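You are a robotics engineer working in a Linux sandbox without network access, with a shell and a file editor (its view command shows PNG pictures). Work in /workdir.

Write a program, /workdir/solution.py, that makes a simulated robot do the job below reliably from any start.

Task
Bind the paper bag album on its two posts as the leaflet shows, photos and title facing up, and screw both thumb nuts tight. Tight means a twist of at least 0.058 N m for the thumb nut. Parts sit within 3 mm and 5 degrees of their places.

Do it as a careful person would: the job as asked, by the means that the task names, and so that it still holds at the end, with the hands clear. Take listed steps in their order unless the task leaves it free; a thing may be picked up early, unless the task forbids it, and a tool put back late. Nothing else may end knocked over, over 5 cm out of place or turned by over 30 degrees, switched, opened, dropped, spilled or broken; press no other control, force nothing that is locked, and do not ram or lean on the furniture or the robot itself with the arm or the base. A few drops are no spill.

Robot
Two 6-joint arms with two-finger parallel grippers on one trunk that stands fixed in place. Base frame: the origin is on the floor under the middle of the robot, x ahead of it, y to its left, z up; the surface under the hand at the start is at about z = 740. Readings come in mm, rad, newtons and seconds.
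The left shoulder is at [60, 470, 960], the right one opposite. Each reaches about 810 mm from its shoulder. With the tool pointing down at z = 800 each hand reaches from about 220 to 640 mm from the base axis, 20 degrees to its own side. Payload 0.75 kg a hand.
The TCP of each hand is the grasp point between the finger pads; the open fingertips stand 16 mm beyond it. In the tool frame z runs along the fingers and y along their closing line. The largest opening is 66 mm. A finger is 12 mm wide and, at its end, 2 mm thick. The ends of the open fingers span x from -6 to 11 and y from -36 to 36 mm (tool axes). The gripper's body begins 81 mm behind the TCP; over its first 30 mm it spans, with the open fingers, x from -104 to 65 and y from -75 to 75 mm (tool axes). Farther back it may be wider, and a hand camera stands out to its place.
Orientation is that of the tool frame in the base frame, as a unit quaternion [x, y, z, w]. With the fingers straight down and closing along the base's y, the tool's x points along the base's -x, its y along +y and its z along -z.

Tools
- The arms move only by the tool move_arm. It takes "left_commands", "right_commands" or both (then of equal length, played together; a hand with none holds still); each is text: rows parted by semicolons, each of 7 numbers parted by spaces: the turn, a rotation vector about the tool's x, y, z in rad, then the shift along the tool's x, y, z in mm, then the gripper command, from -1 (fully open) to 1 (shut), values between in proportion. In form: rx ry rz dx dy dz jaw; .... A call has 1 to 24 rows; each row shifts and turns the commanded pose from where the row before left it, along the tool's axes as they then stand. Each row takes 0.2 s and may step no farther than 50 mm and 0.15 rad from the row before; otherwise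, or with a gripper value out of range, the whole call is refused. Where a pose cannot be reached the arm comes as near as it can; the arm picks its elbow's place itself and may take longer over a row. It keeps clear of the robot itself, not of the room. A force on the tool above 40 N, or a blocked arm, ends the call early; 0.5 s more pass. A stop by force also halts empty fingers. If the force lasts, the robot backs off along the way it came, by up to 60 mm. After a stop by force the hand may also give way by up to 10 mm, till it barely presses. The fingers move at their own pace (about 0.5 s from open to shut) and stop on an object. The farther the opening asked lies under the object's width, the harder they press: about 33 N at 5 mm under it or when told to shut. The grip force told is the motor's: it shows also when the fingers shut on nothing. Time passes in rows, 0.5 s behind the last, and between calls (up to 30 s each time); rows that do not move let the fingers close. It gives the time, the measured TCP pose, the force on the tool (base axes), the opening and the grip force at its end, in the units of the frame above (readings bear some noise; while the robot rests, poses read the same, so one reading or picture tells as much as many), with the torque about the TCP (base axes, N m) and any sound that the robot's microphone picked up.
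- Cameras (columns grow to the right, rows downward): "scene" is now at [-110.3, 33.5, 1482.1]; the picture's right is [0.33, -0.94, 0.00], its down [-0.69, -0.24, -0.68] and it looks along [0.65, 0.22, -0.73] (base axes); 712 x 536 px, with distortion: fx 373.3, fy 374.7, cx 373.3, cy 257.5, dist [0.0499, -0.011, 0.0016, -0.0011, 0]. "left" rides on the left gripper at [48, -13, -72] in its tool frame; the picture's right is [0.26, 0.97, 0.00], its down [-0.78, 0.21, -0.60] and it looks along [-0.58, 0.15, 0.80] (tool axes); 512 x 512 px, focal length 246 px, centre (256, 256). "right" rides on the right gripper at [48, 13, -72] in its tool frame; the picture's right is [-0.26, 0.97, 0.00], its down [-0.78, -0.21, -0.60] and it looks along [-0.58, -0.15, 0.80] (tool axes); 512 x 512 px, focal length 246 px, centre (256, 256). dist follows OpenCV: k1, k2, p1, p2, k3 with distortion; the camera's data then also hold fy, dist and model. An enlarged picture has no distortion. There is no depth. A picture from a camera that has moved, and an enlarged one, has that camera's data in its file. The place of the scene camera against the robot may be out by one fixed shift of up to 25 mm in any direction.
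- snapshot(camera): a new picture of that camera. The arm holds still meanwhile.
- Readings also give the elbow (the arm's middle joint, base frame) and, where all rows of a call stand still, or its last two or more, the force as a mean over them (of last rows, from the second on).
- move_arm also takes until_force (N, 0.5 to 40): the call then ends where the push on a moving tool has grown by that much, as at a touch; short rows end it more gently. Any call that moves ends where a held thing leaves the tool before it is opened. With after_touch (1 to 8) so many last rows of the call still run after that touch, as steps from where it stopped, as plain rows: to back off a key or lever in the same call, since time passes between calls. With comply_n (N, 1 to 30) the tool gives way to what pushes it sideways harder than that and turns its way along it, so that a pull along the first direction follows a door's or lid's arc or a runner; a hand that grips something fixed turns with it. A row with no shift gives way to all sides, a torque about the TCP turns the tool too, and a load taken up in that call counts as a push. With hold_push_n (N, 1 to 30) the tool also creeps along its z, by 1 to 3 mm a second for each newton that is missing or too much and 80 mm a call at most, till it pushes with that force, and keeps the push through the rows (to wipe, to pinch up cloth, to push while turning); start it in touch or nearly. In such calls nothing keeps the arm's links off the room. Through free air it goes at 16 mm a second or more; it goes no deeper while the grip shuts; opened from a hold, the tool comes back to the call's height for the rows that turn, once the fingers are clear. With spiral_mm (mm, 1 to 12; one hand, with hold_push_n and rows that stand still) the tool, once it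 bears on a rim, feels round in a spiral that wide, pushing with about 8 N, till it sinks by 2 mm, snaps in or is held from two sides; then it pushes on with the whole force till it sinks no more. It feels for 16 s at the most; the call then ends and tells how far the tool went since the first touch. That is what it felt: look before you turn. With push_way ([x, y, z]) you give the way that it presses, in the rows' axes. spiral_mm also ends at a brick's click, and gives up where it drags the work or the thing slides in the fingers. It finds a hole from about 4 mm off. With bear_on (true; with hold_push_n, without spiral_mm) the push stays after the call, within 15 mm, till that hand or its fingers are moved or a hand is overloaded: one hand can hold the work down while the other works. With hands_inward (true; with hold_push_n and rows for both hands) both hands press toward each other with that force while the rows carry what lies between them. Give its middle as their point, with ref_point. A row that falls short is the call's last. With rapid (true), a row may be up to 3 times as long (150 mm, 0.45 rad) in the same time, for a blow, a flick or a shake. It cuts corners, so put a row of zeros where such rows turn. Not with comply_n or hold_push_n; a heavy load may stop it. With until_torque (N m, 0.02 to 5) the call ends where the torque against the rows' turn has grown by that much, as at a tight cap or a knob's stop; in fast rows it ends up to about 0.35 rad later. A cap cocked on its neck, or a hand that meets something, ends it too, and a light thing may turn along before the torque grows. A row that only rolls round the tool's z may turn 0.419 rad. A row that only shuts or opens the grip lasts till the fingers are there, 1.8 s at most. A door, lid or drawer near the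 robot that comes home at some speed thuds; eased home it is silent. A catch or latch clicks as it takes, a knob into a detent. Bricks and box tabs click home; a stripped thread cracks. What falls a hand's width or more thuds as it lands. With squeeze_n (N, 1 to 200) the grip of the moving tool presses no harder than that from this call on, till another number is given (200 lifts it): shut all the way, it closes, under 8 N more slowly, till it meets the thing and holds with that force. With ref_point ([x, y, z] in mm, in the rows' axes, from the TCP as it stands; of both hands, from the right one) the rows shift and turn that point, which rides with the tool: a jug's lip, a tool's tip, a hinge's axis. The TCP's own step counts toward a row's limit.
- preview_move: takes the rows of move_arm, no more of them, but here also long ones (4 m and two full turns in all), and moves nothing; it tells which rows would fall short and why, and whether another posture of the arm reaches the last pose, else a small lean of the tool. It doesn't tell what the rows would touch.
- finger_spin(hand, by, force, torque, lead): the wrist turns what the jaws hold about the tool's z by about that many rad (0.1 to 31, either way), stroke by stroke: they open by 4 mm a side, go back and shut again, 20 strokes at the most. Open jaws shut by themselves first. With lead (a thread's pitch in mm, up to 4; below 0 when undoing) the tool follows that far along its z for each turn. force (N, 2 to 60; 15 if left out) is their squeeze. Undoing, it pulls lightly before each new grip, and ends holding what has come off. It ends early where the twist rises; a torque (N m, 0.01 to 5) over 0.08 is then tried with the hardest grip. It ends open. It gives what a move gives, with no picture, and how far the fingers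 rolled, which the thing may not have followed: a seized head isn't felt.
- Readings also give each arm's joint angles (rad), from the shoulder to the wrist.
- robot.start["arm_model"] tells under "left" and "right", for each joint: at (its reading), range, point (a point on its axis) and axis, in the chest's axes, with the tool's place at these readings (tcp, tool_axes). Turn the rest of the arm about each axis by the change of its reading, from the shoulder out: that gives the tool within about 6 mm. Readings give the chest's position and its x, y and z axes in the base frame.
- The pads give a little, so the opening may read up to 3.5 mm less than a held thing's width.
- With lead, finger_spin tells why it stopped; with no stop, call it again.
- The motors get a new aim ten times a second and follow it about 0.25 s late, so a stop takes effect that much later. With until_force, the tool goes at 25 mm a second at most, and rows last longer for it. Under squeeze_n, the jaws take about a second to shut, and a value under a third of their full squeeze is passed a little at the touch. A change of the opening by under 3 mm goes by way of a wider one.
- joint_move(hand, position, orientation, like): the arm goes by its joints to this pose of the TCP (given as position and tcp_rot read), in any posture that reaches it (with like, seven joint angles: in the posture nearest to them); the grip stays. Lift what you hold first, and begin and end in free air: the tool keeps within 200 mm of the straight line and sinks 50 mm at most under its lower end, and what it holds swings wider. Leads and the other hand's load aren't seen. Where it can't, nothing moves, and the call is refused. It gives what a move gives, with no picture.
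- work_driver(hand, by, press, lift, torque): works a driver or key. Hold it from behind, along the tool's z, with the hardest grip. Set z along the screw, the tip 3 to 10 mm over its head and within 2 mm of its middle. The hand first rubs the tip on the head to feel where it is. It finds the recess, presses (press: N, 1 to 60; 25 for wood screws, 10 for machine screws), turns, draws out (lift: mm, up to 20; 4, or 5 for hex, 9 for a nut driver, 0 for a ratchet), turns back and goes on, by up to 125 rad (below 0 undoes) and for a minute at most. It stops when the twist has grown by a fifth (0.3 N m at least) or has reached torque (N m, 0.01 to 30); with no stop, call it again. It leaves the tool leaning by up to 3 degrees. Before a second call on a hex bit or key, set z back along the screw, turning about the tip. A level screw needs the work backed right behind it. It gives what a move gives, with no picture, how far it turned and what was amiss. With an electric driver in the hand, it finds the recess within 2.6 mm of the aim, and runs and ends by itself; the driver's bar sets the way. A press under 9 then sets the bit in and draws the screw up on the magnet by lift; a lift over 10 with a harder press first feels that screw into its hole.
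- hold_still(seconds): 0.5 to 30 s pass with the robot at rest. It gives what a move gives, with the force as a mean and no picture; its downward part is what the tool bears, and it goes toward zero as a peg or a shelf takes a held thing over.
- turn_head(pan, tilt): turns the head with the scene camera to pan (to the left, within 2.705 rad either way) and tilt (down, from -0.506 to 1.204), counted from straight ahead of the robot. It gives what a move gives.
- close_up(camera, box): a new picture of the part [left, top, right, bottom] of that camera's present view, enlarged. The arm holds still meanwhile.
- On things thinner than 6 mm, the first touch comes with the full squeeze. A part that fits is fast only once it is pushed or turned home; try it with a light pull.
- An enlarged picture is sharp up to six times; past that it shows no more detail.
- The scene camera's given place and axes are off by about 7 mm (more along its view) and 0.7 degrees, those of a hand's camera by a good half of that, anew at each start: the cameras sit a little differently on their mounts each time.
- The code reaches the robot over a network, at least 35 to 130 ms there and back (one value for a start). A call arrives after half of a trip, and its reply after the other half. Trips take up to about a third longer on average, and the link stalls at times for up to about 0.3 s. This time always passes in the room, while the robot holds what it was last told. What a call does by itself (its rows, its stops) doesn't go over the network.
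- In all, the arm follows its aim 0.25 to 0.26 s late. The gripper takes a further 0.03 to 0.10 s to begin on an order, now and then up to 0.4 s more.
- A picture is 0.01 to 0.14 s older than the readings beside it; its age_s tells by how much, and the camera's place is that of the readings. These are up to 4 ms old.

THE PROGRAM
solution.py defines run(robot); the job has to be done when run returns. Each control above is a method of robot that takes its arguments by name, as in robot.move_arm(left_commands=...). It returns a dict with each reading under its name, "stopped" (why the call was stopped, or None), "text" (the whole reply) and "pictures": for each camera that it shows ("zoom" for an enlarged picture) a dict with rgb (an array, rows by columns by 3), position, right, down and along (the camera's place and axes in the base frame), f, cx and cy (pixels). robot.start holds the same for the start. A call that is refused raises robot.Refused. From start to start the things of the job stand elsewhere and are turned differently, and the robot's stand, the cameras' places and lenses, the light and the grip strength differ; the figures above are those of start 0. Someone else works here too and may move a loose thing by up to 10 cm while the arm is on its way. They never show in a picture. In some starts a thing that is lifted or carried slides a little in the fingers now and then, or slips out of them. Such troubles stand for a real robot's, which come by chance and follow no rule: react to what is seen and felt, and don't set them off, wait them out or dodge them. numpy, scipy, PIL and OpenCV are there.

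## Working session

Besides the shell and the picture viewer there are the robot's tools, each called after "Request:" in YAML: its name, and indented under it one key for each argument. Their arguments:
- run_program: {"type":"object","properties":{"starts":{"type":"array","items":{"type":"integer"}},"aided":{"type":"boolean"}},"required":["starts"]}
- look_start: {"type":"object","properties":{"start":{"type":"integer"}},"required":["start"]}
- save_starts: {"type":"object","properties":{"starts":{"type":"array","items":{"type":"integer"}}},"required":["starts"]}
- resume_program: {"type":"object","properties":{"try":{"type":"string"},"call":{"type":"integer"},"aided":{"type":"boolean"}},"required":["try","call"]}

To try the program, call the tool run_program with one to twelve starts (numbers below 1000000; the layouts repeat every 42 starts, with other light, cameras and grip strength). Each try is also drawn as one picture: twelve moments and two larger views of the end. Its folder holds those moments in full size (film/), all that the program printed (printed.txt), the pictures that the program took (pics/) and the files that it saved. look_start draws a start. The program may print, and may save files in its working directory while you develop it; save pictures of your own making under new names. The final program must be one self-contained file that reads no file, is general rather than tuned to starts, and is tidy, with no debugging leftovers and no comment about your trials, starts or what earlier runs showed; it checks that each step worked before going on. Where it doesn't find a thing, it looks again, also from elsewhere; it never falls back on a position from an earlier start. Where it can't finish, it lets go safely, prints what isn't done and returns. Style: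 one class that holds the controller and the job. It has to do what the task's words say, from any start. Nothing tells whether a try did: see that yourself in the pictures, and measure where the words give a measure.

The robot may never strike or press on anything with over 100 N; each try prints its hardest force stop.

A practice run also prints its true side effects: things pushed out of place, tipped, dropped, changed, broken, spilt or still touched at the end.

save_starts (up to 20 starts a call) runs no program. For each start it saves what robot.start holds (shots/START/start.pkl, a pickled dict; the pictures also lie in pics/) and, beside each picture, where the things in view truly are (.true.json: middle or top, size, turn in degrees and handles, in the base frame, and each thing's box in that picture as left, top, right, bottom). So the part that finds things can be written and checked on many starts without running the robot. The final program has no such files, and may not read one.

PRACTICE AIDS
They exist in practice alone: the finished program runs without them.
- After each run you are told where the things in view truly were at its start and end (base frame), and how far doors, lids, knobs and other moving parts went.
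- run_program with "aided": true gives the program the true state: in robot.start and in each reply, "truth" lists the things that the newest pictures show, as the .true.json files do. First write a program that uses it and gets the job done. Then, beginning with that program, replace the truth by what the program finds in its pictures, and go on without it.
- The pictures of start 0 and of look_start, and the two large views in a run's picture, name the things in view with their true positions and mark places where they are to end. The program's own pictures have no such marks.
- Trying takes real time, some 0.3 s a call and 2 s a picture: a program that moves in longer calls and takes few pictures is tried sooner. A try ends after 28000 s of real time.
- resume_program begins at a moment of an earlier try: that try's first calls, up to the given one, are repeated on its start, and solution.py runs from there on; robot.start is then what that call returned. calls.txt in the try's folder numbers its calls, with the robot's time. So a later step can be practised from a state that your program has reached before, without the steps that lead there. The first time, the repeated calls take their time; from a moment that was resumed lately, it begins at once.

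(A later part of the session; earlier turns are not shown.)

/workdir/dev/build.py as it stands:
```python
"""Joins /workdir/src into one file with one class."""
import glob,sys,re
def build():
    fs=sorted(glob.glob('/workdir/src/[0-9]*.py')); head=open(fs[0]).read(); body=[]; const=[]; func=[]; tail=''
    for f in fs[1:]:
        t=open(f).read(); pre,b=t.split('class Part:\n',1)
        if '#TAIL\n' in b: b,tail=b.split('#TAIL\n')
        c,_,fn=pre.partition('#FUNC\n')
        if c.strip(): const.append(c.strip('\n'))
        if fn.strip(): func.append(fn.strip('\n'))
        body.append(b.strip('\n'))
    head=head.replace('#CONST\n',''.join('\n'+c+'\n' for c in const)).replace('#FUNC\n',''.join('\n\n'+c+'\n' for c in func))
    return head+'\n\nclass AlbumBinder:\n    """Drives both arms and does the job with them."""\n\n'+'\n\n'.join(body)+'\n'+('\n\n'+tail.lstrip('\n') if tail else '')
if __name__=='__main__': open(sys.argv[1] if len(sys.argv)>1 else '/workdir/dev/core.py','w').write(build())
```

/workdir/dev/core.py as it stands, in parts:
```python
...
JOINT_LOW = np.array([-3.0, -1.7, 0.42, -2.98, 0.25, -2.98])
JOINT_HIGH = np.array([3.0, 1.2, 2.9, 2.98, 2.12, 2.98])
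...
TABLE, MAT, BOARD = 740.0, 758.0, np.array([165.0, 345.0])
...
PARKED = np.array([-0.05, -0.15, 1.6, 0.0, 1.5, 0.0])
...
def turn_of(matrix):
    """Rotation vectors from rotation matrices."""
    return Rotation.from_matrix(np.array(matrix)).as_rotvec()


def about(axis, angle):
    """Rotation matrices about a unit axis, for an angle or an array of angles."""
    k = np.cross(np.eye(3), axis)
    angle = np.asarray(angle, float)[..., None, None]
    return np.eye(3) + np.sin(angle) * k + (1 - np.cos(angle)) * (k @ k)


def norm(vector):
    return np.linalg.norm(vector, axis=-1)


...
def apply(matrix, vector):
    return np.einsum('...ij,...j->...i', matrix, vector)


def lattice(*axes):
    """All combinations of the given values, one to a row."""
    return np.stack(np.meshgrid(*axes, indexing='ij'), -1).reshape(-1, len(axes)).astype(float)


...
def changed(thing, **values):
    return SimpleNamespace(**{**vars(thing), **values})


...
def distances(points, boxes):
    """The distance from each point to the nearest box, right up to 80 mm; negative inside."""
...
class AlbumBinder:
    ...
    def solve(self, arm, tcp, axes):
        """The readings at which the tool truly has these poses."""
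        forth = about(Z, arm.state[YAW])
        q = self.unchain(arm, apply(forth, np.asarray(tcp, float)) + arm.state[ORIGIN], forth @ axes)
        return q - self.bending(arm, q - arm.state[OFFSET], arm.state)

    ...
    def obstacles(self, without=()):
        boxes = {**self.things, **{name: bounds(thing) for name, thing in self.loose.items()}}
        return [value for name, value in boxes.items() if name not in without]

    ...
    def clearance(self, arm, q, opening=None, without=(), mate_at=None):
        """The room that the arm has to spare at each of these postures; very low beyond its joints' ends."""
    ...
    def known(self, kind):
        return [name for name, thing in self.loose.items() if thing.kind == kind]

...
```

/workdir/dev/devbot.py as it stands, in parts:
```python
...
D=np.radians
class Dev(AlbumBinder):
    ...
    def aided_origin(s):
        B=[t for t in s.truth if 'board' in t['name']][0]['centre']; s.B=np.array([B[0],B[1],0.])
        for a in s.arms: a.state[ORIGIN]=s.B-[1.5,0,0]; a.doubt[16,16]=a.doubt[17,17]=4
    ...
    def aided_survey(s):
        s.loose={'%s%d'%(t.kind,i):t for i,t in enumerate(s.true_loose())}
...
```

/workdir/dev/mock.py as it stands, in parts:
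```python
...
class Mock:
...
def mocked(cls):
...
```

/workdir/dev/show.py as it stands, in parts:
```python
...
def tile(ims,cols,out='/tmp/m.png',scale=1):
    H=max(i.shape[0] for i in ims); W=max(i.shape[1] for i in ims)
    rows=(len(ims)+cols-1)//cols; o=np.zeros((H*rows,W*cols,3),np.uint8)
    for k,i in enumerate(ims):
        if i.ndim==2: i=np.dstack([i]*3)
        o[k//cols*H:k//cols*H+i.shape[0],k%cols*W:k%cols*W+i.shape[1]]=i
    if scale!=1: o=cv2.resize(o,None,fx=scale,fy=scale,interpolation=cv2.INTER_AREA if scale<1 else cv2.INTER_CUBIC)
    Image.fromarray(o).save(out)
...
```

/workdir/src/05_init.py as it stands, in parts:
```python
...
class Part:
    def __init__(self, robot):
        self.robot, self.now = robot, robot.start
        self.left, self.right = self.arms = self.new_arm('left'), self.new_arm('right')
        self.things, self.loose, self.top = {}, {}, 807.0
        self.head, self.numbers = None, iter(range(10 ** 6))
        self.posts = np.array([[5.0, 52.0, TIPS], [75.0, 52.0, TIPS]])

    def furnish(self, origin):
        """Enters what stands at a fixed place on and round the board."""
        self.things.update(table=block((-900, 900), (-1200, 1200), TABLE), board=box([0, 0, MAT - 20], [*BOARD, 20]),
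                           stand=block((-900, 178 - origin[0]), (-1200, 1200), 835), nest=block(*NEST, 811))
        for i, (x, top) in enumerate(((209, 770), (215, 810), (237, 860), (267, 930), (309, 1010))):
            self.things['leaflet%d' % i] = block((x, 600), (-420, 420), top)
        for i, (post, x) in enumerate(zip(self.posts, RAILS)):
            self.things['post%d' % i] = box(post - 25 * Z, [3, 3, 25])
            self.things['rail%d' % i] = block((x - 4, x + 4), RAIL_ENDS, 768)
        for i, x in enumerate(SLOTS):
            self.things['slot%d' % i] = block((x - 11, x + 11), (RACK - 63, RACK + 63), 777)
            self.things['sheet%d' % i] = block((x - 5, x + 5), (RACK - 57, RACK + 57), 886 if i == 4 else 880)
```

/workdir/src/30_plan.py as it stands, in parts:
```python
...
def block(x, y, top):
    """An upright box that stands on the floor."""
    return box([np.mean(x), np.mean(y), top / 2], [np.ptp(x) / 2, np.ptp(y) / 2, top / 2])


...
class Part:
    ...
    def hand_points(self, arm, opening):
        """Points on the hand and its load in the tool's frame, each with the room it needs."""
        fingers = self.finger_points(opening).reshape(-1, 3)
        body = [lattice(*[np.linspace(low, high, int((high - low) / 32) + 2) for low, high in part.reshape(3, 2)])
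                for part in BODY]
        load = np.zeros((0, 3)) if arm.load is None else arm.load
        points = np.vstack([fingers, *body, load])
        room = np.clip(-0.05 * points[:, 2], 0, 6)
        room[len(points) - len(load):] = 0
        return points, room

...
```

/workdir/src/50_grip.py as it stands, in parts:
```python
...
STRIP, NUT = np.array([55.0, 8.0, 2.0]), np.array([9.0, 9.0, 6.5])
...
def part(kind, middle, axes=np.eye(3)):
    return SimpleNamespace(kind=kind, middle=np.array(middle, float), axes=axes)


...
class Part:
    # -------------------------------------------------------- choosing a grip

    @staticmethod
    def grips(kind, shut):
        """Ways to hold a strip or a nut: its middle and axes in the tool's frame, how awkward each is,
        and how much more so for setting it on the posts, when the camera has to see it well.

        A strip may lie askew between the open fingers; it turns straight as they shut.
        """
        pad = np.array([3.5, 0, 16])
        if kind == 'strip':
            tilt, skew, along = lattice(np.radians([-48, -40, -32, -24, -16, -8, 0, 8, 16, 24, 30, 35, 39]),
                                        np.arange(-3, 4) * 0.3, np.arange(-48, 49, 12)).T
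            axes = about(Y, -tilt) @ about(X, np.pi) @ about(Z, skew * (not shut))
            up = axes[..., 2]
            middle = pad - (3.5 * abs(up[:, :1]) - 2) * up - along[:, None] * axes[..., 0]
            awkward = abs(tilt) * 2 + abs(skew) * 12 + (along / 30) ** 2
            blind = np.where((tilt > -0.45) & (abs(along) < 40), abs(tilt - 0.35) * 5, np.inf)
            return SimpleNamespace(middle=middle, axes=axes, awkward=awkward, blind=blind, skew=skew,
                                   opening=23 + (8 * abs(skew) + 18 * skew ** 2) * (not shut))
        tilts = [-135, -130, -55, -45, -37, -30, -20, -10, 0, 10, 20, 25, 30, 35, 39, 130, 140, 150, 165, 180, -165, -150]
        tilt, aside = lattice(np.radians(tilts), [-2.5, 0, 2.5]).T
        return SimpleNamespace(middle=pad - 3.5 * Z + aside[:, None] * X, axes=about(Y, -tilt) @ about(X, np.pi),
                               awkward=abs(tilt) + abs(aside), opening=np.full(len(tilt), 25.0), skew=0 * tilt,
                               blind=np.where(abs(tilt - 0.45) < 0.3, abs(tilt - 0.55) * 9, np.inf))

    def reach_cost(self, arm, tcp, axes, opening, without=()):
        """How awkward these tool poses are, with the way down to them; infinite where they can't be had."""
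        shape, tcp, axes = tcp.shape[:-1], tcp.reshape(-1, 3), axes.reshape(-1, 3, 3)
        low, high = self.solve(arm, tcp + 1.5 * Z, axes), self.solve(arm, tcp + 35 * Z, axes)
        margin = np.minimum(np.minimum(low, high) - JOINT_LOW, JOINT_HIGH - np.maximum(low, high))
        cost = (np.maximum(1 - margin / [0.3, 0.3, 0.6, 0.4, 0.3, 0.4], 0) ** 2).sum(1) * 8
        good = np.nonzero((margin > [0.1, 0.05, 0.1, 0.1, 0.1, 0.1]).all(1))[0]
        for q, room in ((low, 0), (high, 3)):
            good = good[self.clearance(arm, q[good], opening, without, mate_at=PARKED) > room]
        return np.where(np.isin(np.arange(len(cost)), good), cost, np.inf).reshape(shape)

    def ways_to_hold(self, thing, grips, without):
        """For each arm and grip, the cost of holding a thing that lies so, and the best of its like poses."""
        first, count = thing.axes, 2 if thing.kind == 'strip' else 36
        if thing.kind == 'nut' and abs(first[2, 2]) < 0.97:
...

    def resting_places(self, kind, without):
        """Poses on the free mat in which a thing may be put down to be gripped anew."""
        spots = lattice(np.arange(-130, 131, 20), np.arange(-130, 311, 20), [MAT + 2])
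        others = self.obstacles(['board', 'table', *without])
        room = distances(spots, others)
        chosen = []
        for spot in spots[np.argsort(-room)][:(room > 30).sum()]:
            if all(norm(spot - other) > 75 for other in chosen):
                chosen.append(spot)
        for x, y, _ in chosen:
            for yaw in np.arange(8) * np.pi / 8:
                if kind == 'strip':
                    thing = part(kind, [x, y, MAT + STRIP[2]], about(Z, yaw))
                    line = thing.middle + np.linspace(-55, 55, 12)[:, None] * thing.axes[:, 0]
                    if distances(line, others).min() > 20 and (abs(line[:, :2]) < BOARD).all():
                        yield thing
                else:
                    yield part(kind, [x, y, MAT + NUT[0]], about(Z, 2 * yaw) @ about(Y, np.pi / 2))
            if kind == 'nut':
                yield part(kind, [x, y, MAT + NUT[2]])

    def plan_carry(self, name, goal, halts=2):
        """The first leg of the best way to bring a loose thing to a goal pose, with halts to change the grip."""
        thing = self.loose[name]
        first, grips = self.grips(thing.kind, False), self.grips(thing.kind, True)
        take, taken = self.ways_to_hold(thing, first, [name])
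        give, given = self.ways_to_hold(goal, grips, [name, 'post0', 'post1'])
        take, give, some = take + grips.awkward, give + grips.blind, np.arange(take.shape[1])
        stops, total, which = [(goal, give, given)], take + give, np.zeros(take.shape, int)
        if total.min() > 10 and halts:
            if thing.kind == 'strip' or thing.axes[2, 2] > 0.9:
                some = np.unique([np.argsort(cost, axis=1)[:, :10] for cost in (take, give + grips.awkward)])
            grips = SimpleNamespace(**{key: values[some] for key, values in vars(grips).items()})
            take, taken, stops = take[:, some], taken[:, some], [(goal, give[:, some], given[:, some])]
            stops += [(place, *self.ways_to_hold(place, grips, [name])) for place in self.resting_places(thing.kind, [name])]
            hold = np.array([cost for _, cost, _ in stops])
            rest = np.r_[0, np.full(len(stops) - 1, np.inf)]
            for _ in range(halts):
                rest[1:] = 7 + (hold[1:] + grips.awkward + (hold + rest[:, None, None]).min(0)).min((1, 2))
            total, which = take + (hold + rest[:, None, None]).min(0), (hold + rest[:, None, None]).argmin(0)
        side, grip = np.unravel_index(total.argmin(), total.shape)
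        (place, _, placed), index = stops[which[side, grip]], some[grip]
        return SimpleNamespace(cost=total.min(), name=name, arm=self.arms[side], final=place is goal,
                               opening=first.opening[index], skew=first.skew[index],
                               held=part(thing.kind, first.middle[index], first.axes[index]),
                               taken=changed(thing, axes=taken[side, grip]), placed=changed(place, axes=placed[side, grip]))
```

```bash
cd /workdir; python3 - <<'E'
import re
p='src/50_grip.py'; t=open(p).read()
a=t.index('    @staticmethod\n    def grips'); b=t.index('    def reach_cost')
t=t[:a]+'''    @staticmethod
    def grips(kind, shut):
        """Ways to hold a strip or a nut: its middle and axes in the tool's frame, how awkward each is,
        and how much more so for setting it on the posts, when the camera has to see it well.

        The thing may lie askew between the open fingers; it turns straight as they shut.
        """
        pad = np.array([3.5, 0, 16])
        if kind == 'strip':
            tilt, skew, along = lattice(np.radians([-48, -40, -32, -24, -16, -8, 0, 8, 16, 24, 30, 35, 39]),
                                        np.arange(-3, 4) * 0.3, np.arange(-48, 49, 8)).T
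            askew = skew * (not shut)
            axes = about(Y, -tilt) @ about(X, np.pi) @ about(Z, askew)
            up = axes[..., 2]
            middle = pad - (3.5 * abs(up[:, :1]) - 2) * up - along[:, None] * axes[..., 0]
            awkward = abs(tilt) * 2 + abs(skew) * 12 + (along / 30) ** 2
            blind = np.where((tilt > -0.45) & (abs(along) < 41), abs(tilt - 0.35) * 5, np.inf)
            opening = 23 + 8 * abs(askew) + 18 * askew ** 2
        else:
            tilts = np.r_[-54, -51, -45, -40, -35, -30:-8:3, -5, 0, 10, 20, 25, 30, 36, 39]
            tilts = np.r_[tilts, (tilts + 360) % 360 - 180, -110, -90, -70, 70, 90, 110]
            tilt, skew, aside = lattice(np.radians(tilts), np.arange(-2, 3) * 0.19, [-2.5, 0, 2.5]).T
            askew = skew * (not shut)
            axes = about(Y, -tilt) @ about(X, np.pi + askew)
            middle = pad - np.outer(3.5 - 23 * askew ** 2, Z) + np.outer(aside, X)
            awkward = abs(tilt) + abs(skew) * 20 + abs(aside)
            blind = np.where((abs(tilt - 0.45) < 0.3) & (skew == 0), abs(tilt - 0.55) * 9, np.inf)
            opening = np.full(len(tilt), 25.0)
        return SimpleNamespace(middle=middle, axes=axes, awkward=awkward, blind=blind, skew=skew, opening=opening)

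'''+t[b:]
a=t.index('    def plan_carry')
t=t[:a]+'''    def plan_carry(self, name, goal, halts, direct=True):
        """The first leg of the best way to bring a loose thing to a goal pose, with halts to change the grip."""
        thing = self.loose[name]
        wide, shut = self.grips(thing.kind, False), self.grips(thing.kind, True)
        take, taken = self.ways_to_hold(thing, wide, [name])
        give, given = self.ways_to_hold(goal, shut, [name, 'post0', 'post1'])
        take, give = take + shut.awkward, give + shut.blind
        some, stops = np.arange(take.shape[1]), [(goal, give, given)]
        total, which = take + give, np.zeros(take.shape, int)
        if halts and np.isfinite(take.min()) and (total.min() > 10 or not direct):
            some = np.unique([np.argsort(cost, axis=1)[:, :10] for cost in (take, give + shut.awkward)])
            if thing.kind == 'nut' and thing.axes[2, 2] < 0.9:
                some = np.union1d(some, np.nonzero(shut.skew == 0)[0])
            grips = SimpleNamespace(**{key: values[some] for key, values in vars(shut).items()})
            take, taken, stops = take[:, some], taken[:, some], [(goal, give[:, some], given[:, some])]
            stops += [(place, *self.ways_to_hold(place, grips, [name])) for place in self.resting_places(thing.kind, [name])]
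            hold = np.array([cost for _, cost, _ in stops])
            rest = np.r_[0, np.full(len(stops) - 1, np.inf)][:, None, None]
            for _ in range(halts):
                rest[1:, 0, 0] = 7 + (hold[1:] + grips.awkward + (hold + rest).min(0)).min((1, 2))
            rest[0] = 0 if direct else np.inf
            total, which = take + (hold + rest).min(0), (hold + rest).argmin(0)
        side, grip = np.unravel_index(total.argmin(), total.shape)
        (place, _, placed), index = stops[which[side, grip]], some[grip]
        return SimpleNamespace(cost=total.min(), name=name, arm=self.arms[side], final=place is goal,
                               opening=wide.opening[index], wide=part(thing.kind, wide.middle[index], wide.axes[index]),
                               shut=part(thing.kind, shut.middle[index], shut.axes[index]),
                               taken=changed(thing, axes=taken[side, grip]), placed=changed(place, axes=placed[side, grip]))
'''
open(p,'w').write(t)
p='src/30_plan.py'; t=open(p).read()
t=t.replace("room = np.clip(-0.05 * points[:, 2], 0, 6)","room = self.caution * np.clip(-0.05 * points[:, 2], 0, 6)")
open(p,'w').write(t)
p='src/05_init.py'; t=open(p).read()
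t=t.replace("self.things, self.loose, self.top = {}, {}, 807.0","self.things, self.loose, self.top, self.caution = {}, {}, 807.0, 1.0")
open(p,'w').write(t)
E
python3 dev/build.py; cat > dev/feas.py <<'E'
import sys,os,time; sys.path.insert(0,'/workdir/dev'); os.chdir('/tmp')
from mock import *
from devbot import *
ODD={22:(90,-90),25:(90,90),34:(90,90),5:(38,90)}
def world(n):
    b=mocked(Dev)(Mock(n)); b.aided_origin(); b.furnish(b.B); b.aided_survey()
    for t in b.loose.values():
        if t.kind=='nut' and n in ODD and abs(t.axes[2,2])<.95: t.axes=about(Z,D(ODD[n][1]))@about(Y,D(ODD[n][0]))
    if n in (10,16,24): b.loose['nutx']=part('nut',[131,11,764.5] if n==10 else [129,15,764.5])
    return b
def tag(b,p,t,leg):
    return '%s%s%.0f/%d%s%s%s'%(t.kind[0],p.arm.name[0].upper(),min(p.cost,99),round(np.degrees(np.arctan2(-p.shut.axes[0,2],-p.shut.axes[2,2]))*-1),'k%.1f'%norm(turn_of(p.wide.axes.T@p.shut.axes)) if (p.wide.axes!=p.shut.axes).any() else '','' if p.final else '*','!' if b.caution<1 else '')+(str(t.middle.astype(int))+str(round(np.degrees(np.arctan2(t.axes[1,0],t.axes[0,0])))) if p.cost>15 and not leg else '')
if __name__=='__main__':
  for n in (map(int,sys.argv[1:]) if sys.argv[1:] else range(42)):
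    t0=time.time(); b=world(n); out=[]
    for k in b.known('nut'):
        goal=part('nut',[75,52,853]); b.things['stack']=block((-18,98),(-64,64),846); late=b.plan_carry(k,goal,2).cost; del b.things['stack']
        if not np.isfinite(late):
            for b.caution in (1,.2):
                p=b.plan_carry(k,goal,2,False)
                if p.cost<99: break
            out.append('EARLY '+tag(b,p,b.loose[k],0)); b.caution=1
            if p.cost<99: b.loose[k]=p.placed
    for step,slot in enumerate((3,0,2,1,4,None)):
        if slot is not None: del b.things['sheet%d'%slot]; b.top=min(811+8*step,843); b.things['stack']=block((-18,98),(-64,64),b.top+3)
        kind='strip' if step<4 else 'nut'
        goal=part('strip',[40,52,846]) if step<4 else part('nut',[75 if step==4 else 5,52,853])
        names=[k for k,t in b.loose.items() if t.kind==kind]
        if not names: continue
        for leg in range(4):
            for halts,b.caution,lim in ((0,1,10),(2,1,999),(2,.2,999)):
                P={k:b.plan_carry(k,goal,halts) for k in names}
                if min(p.cost for p in P.values())<lim: break
            k=min(P,key=lambda k:P[k].cost); p=P[k]; t=b.loose.pop(k)
            out.append(tag(b,p,t,leg)); b.caution=1
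            if p.final or p.cost>98: break
            b.loose[k]=p.placed
    print(n,b.B[:2].astype(int),*out,'%.0fs'%(time.time()-t0),flush=True)
E
(timeout 550 python3 dev/feas.py 3 17 > /tmp/f1.txt 2>&1 & timeout 550 python3 dev/feas.py 16 27 10 > /tmp/f2.txt 2>&1; wait); cat /tmp/f1.txt /tmp/f2.txt
```

```text
3 [465 180] EARLY nL99/-54k0.4![199 -42 746]-160 sL1/16 sL1/16 sL1/16 sL1/16 nL1/30 nL99/-54k0.4![199 -42 746]-160 25s
17 [415 -70] sR1/16 sL2/30 sL2/30 sL3/24 nL1/30 nR27/0k0.4*[145  16 764]36 nL1/30 21s
16 [465  80] EARLY nL21/-9k0.4*[129  15 764]0 sL1/16 sL1/16 sL1/16 sL1/16 nL1/30 nL1/30 21s
27 [465  80] sL1/16 sL1/16 sL1/16 sL99/-48k0.9![ 145 -100  760]81 nL1/30 nL1/30 18s
10 [415 130] sL1/16 sL1/16 sL1/16 sL2/16 nL1/30 nL15/0* nL1/30 28s
```

View /tmp/m.png

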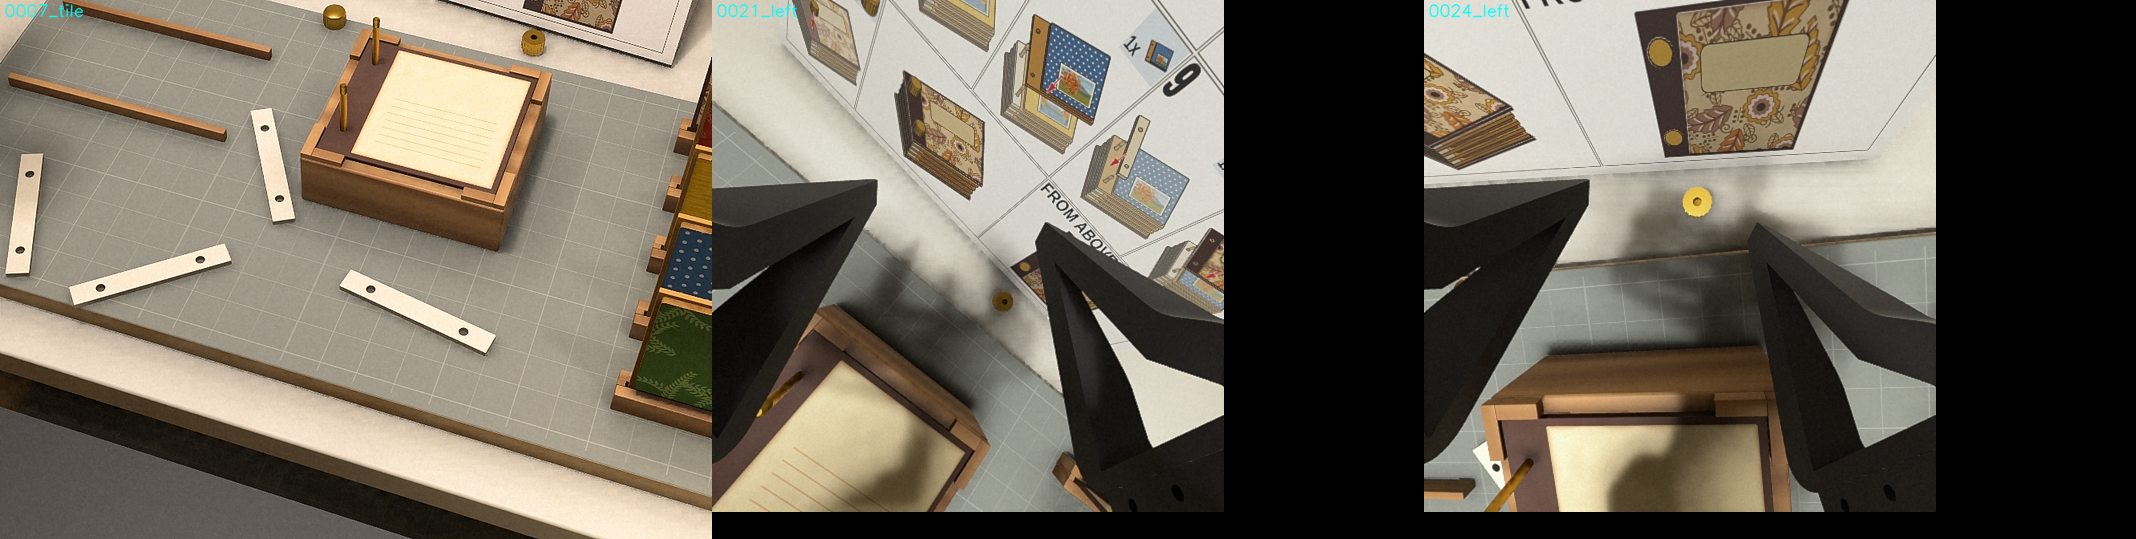

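```bash
cd /workdir; python3 - <<'E'
p='src/05_init.py'; t=open(p).read()
t=t.replace("""        for i, (x, top) in enumerate(((209, 770), (215, 810), (237, 860), (267, 930), (309, 1010))):
            self.things['leaflet%d' % i] = block((x, 600), (-420, 420), top)
""","""        heights = (TABLE, 752, 768, 790, 815, 845, 885, 940, 1010)
        for i, (foot, top) in enumerate(zip(heights, heights[1:])):
            self.things['leaflet%d' % i] = block((209 + 0.56 * (foot - TABLE), 600), (-420, 420), top)
""")
open(p,'w').write(t)
E
python3 dev/build.py; cat > /tmp/w3.py <<'E'
import sys; sys.path.insert(0,'/workdir/dev')
from feas import *
b=world(27); name='strip1'; t=b.loose[name]; b.caution=.2
for i in range(4): del b.things['sheet%d'%i]
b.top=835; b.things['stack']=block((-18,98),(-64,64),b.top+3)
for rolls in ([0],[-.1,.1],[-.2,.2]):
  tilt,skew,along,roll=lattice(np.radians(np.arange(-55,41,3)),np.arange(-8,9)*.15,np.arange(-50,51,10),rolls).T
  A=about(Y,-tilt)@about(X,np.pi+roll)@about(Z,skew); up=A[...,2]; op=23+8*abs(skew)+18*skew**2
  mid=np.array([3.5,0,16])-(3.5*abs(up[:,:1])-2)*up-along[:,None]*A[...,0]+(op/2*abs(roll))[:,None]*up*-1*-1*0
  arm=b.right
  for a in (0,):
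    R=t.axes@about(Z,a)@A.transpose(0,2,1); R=np.r_[R,t.axes@about(Z,np.pi)@A.transpose(0,2,1)]; tcp=t.middle-apply(R,np.tile(mid,(2,1))); tag=np.tile(np.c_[np.degrees(tilt),skew,along,roll],(2,1)); ops=np.tile(op,2)
    q=b.solve(arm,tcp+1.5*Z,R); m=np.minimum(q-JOINT_LOW,JOINT_HIGH-q); ok=(m>[.1,.05,.1,.1,.1,.1]).all(1); c=np.full(len(q),-1e3)
    for o in np.unique(ops):
        s=ok&(ops==o)
        if s.any(): c[s]=b.clearance(arm,q[s],o,[name,'board','table'],mate_at=PARKED)
    for lim in (.31,.61,.91,1.3):
        cc=np.where(abs(tag[:,1])<lim,c,-1e3); i=cc.argmax()
        print(tag[i],'z',R[i][:,2],'clear %.1f'%c[i],'elbow %.2f'%m[i,2],{k:v for k,v in b.why(arm,q[i],ops[i],[name]).items() if v<8 and k!='mate'})
E
(timeout 550 python3 dev/feas.py 3 > /tmp/f1.txt 2>&1 & python3 /tmp/w3.py | cut -c1-190; wait); cat /tmp/f1.txt
```

```text
[-46.    0.3   0.    0. ] z [ 0.32  0.65 -0.69] clear -4.2 elbow 0.41 {'board': 1.5, 'slot4': 1.9, 'sheet4': -4.2}
[-46.     0.45 -10.     0.  ] z [ 0.41  0.59 -0.69] clear 0.2 elbow 0.44 {'board': 1.5, 'slot3': 7.0, 'slot4': 2.2, 'sheet4': 0.2}
[-46.     0.45 -10.     0.  ] z [ 0.41  0.59 -0.69] clear 0.2 elbow 0.44 {'board': 1.5, 'slot3': 7.0, 'slot4': 2.2, 'sheet4': 0.2}
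[-46.     0.45 -10.     0.  ] z [ 0.41  0.59 -0.69] clear 0.2 elbow 0.44 {'board': 1.5, 'slot3': 7.0, 'slot4': 2.2, 'sheet4': 0.2}
[-34.     0.15  30.    -0.1 ] z [ 0.25  0.51 -0.82] clear -2.0 elbow 0.33 {'board': 0.1, 'sheet4': -2.0}
[-37.     0.45  10.    -0.1 ] z [ 0.41  0.45 -0.79] clear -0.2 elbow 0.40 {'board': -0.2, 'sheet4': -0.2}
[-37.     0.75   0.     0.1 ] z [ 0.42  0.43 -0.79] clear 0.0 elbow 0.33 {'board': -0.7, 'sheet4': 0.0}
[-37.     0.75   0.     0.1 ] z [ 0.42  0.43 -0.79] clear 0.0 elbow 0.33 {'board': -0.7, 'sheet4': 0.0}
[ 32.    0.3 -10.    0.2] z [ 0.39  0.4  -0.83] clear -0.3 elbow 0.35 {'board': -1.6, 'sheet4': -0.3}
[-40.    0.6   0.   -0.2] z [ 0.55  0.36 -0.75] clear 1.0 elbow 0.45 {'board': -2.3, 'nest': 1.6, 'sheet4': 1.0, 'stack': 2.4}
[-40.    0.6   0.   -0.2] z [ 0.55  0.36 -0.75] clear 1.0 elbow 0.45 {'board': -2.3, 'nest': 1.6, 'sheet4': 1.0, 'stack': 2.4}
[-40.    0.6   0.   -0.2] z [ 0.55  0.36 -0.75] clear 1.0 elbow 0.45 {'board': -2.3, 'nest': 1.6, 'sheet4': 1.0, 'stack': 2.4}
3 [465 180] EARLY nL99/-54k0.4*![199 -42 746]-160 sL1/16 sL1/16 sL1/16 sL1/16 nL1/30 nL99/-54k0.4![199 -42 746]-160 28s
```

```bash
cd /workdir; sed -i 's/for b.caution in (1,.2):/for b.caution in (1,.2,-.6):/; s/((0,1,10),(2,1,999),(2,.2,999))/((0,1,10),(2,1,999),(2,.2,999),(2,-.6,999))/; s/'"'!' if b.caution<1 else ''"'/'"'!%.1f'%b.caution if b.caution<1 else ''"'/' dev/feas.py; cat > /tmp/w4.py <<'E'
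import sys; sys.path.insert(0,'/workdir/dev')
from feas import *
b=world(3); t=b.loose['nut4']
for b.caution in (1,.2,-.6):
    g=b.grips('nut',False); take,taken=b.ways_to_hold(t,g,['nut4'])
    i=np.nonzero(np.isfinite(take[0]))[0]; print(b.caution,[(round(np.degrees(np.arctan2(-b.grips('nut',True).axes[k][0,2],-b.grips('nut',True).axes[k][2,2]))*-1),g.skew[k],g.middle[k,0],round(take[0,k],1)) for k in i][:14])
    for h in (2,3): print(b.plan_carry('nut4',part('nut',[75,52,853]),h,False).cost)
E
(timeout 550 python3 dev/feas.py 27 > /tmp/f1.txt 2>&1 & python3 /tmp/w4.py | cut -c1-400; wait); cat /tmp/f1.txt
```

```text
1 []
inf
inf
0.2 [(156, np.float64(0.38), np.float64(6.0), np.float64(6.4))]
inf
inf
-0.6 [(150, np.float64(0.19), np.float64(6.0), np.float64(7.1)), (150, np.float64(0.38), np.float64(3.5), np.float64(5.7)), (153, np.float64(0.38), np.float64(6.0), np.float64(5.9)), (156, np.float64(0.38), np.float64(1.0), np.float64(5.3)), (156, np.float64(0.38), np.float64(3.5), np.float64(5.8)), (156, np.float64(0.38), np.float64(6.0), np.float64(6.4))]
inf
inf
27 [465  80] sL1/16 sL1/16 sL1/16 sR26/35k0.6*!-0.6[ 145 -100  760]81 sL2/24 nL1/30 nL1/30 25s
```

```bash
cd /workdir; python3 - <<'E'
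p='src/50_grip.py'; t=open(p).read()
a=t.index('    def resting_places'); b=t.index('    def plan_carry')
t=t[:a]+'''    def resting_places(self, name):
        """Poses on the free mat in which a loose thing may be put down to be gripped anew."""
        thing, others = self.loose[name], self.obstacles(['board', 'table', name])
        spots = lattice(np.arange(-130, 131, 20), np.arange(-130, 311, 20), [MAT + 2])
        room = distances(spots, others)
        chosen = []
        for spot in spots[np.argsort(-room)][:(room > 30).sum()]:
            if all(norm(spot - other) > 75 for other in chosen):
                chosen.append(spot)
        for x, y, _ in chosen[:7]:
            if thing.kind == 'nut':
                yield part('nut', [x, y, MAT + NUT[2]], about(X, np.pi * (thing.axes[2, 2] < -0.9)))
            for yaw in np.arange(8) * np.pi / 8:
                line = [x, y, MAT + STRIP[2]] + np.linspace(-55, 55, 13)[:, None] * about(Z, yaw)[:, 0]
                if thing.kind == 'nut':
                    yield part('nut', [x, y, MAT + NUT[0]], about(Z, 2 * yaw) @ about(Y, np.pi / 2))
                elif distances(line, others).min() > 20 and (abs(line[:, :2]) < BOARD).all():
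                    yield part('strip', line[6], about(Z, yaw))

'''+t[b:]
t=t.replace("self.resting_places(thing.kind, [name])]","self.resting_places(name)]")
open(p,'w').write(t)
E
python3 dev/build.py; (timeout 570 python3 dev/feas.py 3 5 22 25 34 > /tmp/f1.txt 2>&1 & timeout 570 python3 dev/feas.py 40 20 19 32 33 12 > /tmp/f2.txt 2>&1; wait); cat /tmp/f1.txt /tmp/f2.txt
```

```text
3 [465 180] EARLY nL36/156k0.4*!0.2[199 -42 746]-160 sL1/16 sL1/16 sL1/16 sL1/16 nL1/30 nL11/126* nL1/36 42s
5 [515 -20] sL3/35 sL3/30 sL6/24 sR12/-32* sL3/35 nL2/39 nL6/25 12s
22 [515  30] sL1/24 sL6/24k0.3 sL6/-16 sR16/-48k0.3*[  88 -126  760]-11 sL1/24 nL1/30 nL9/-70* nL1/30 19s
25 [465  30] sL1/16 sL1/16 sL1/16 sL1/16 nL1/36 nR2/36 16s
34 [465 -20] sL2/24 sL2/24 sL2/24 sL2/24 nL1/30 nL1/36 14s
40 [515 -70] sL9/39 sL10/39 sR11/39k0.3 sL12/39 nL11/39 nR11/126* nR1/36 35s
20 [465 -20] sL2/24 sL2/24 sR6/39 sR24/-32k0.9*[155 -41 760]93 sL2/24 nL1/30 nL1/30 18s
19 [465 -20] sL2/24 sL2/24 sL2/24 sL12/39k0.6 nL1/30 nL1/30 16s
32 [515 -20] sL3/35 sL3/35 sL3/35 sL11/39k0.6 nL2/39 nL1/30 12s
33 [515 -20] sL3/35 sL5/24 sL5/39 sL11/39k0.6 nL2/39 nR2/36 11s
12 [465 180] sL1/16 sL1/16 sL1/16 sL2/8 nL1/30 nL10/10 25s
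```

```bash
cd /workdir
grep -h see_nut runs/025_start*/out.txt | cut -c1-120; grep -c . runs/025_start1/out.txt; sed -n 1,60p runs/025_start9/out.txt | grep -v 'loose fit' | cut -c1-150
```

```text
267   see_nut (array([ -70. , -115.7,  764.5]), array([0., 0., 1.]), np.float32(1.48))
270   see_nut (array([-39.18, -43.46, 764.5 ]), array([0., 0., 1.]), np.float32(1.45))
273   see_nut (array([-36.25, -43.83, 766.8 ]), array([-1.,  0.,  0.]), np.float32(1.33))
276   see_nut (array([ -5.08,  33.66, 766.8 ]), array([0., 1., 0.]), np.float32(1.34))
279   see_nut None
282   see_nut None
285   see_nut None
288   see_nut None
439   see_nut (array([ -8.95, -47.62, 851.8 ]), array([1., 0., 0.]), np.float32(1.36))
442   see_nut (array([ -7.07,  30.68, 766.8 ]), array([0., 1., 0.]), np.float32(1.34))
445   see_nut None
448   see_nut None
451   see_nut None
454   see_nut None
289   see_nut (array([ -8.16, -96.14, 764.5 ]), array([0., 0., 1.]), np.float32(1.49))
292   see_nut None
295   see_nut None
298   see_nut None
301   see_nut (array([ 82.37, -21.01, 851.8 ]), array([-0.05, -1.  ,  0.  ]), np.float32(1.31))
305   see_nut (array([ -5.88,  32.03, 766.8 ]), array([0., 1., 0.]), np.float32(1.36))
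308   see_nut None
311   see_nut (array([ 35.95, 313.8 , 764.5 ]), array([0., 0., 1.]), np.float32(1.57))
472   see_nut (array([ -7.82, -97.78, 764.5 ]), array([0., 0., 1.]), np.float32(1.45))
475   see_nut (array([ -9.15, -92.36, 766.8 ]), array([-0.26,  0.97,  0.  ]), np.float32(1.31))
478   see_nut None
481   see_nut None
484   see_nut (array([ 81.95, -36.32, 851.8 ]), array([ 1.  , -0.05,  0.  ]), np.float32(1.34))
488   see_nut (array([ -6.22,  31.38, 766.8 ]), array([0., 1., 0.]), np.float32(1.36))
274   see_nut (array([151.96, 323.84, 764.5 ]), array([0., 0., 1.]), np.float32(1.55))
278   see_nut (array([  0.95, -88.78, 764.5 ]), array([0., 0., 1.]), np.float32(1.44))
282   see_nut None
285   see_nut None
288   see_nut None
291   see_nut None
294   see_nut (array([ -5.79,  33.52, 766.8 ]), array([0., 1., 0.]), np.float32(1.37))
297   see_nut (array([150.91, 322.84, 764.5 ]), array([0., 0., 1.]), np.float32(1.53))
426   see_nut (array([  0.9 , -88.76, 764.5 ]), array([0., 0., 1.]), np.float32(1.42))
430   see_nut None
433   see_nut None
436   see_nut None
439   see_nut (array([ -4.99,  32.73, 766.8 ]), array([0., 1., 0.]), np.float32(1.36))
466   see_nut None
469   see_nut None
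472   see_nut None
475   see_nut (array([-131.98,  -32.  ,  764.5 ]), array([0., 0., 1.]), np.float32(1.51))
478   see_nut (array([ -4.26,  32.96, 766.8 ]), array([0., 1., 0.]), np.float32(1.37))
289   see_nut (array([  17.86, -101.23,  764.5 ]), array([0., 0., 1.]), np.float32(1.46))
292   see_nut None
296   see_nut (array([ -4.37,  34.05, 766.8 ]), array([0., 1., 0.]), np.float32(1.36))
300   see_nut (array([-13.85, -51.19, 851.8 ]), array([1., 0., 0.]), np.float32(1.38))
304   see_nut None
307   see_nut None
311   see_nut None
315   see_nut (array([116.22, 294.75, 764.5 ]), array([0., 0., 1.]), np.float32(1.46))
522   see_nut (array([  17.05, -102.37,  764.5 ]), array([0., 0., 1.]), np.float32(1.47))
525   see_nut None
529   see_nut (array([ -4.49,  30.96, 766.8 ]), array([-0.05,  1.  ,  0.  ]), np.float32(1.37))
533   see_nut (array([ -8.27, -52.07, 851.8 ]), array([1.  , 0.05, 0.  ]), np.float32(1.39))
537   see_nut None
541   see_nut (array([ 85.62, -31.81, 851.8 ]), array([0., 1., 0.]), np.float32(1.32))
568   see_nut None
572   see_nut (array([-127.6 ,  -25.65,  764.5 ]), array([0., 0., 1.]), np.float32(1.45))
575   see_nut (array([-11.86,  27.72, 851.8 ]), array([1., 0., 0.]), np.float32(1.35))
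579   see_nut None
583   see_nut None
587   see_nut (array([ 86.26, -32.88, 851.8 ]), array([0., 1., 0.]), np.float32(1.32))
423
7   squares True [1. 0. 0.]
11   survey n[16, -100, 764] s[-122, 128, 760] s[60, 148, 760] s[69, 297, 760] s[-122, 302, 760] n[118, 294, 764]
14   squares False [0. 1. 0.]
14 look right False -1.0 [0. 0. 0.]
16   squares False [0. 2. 0.]
16 look right False -1.0 [0. 0. 0.]
18   squares True [0. 0. 0.]
18 look right True 3.0 [11.03  7.61 -2.05]
22   squares True [0. 0. 0.]
22 look left True 3.5 [11.06 -0.83  6.93]
25 look left True 19.1 [-1.16  1.67  0.14]
27 look left True 6.5 [0.72 0.55 0.15]
29 look left True 9.5 [0.61 0.27 2.12]
30   posts fit 0.60 [ 5.1  52.17 74.98 52.25]
30   uppermost cover
30 origin [ 6.73 -0.21 -1.24] [ 9.97 -8.33  0.01] [3, 0, 2, 1, 4]
30 SHEET 3
31   jaws 30 -> 30.0 0.0 dt 1.4
33   squares False [0. 0. 0.]
33 look right False -1.0 [-0.01  0.   -0.  ]
35   settle 0.20 in 1
36   jaws 0 -> 6.8 32.9 dt 1.0
42 look left True 33.6 [-0.4   0.13 -1.1 ]
43   holes fit 0.64 moved [-5.35  2.33 -0.68 -5.37  3.83 -0.59] rel [ -6.47 -11.38  21.35  -6.37  -9.78  21.15]
45   settle 0.30 in 2
46   holes fit 0.68 moved [-0.64  0.17  0.14 -0.64  0.14  0.2 ] rel [-0.3   1.2  11.31 -0.18  1.43 10.81]
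47   settle 0.70 in 1
50   holes fit 0.73 moved [ 0.21 -0.12  0.58  0.21 -0.34  0.69] rel [-1.16  0.4  -0.52 -1.04  0.41 -0.3 ]
51   jaws 14 -> 13.7 0.2 dt 1.2
```

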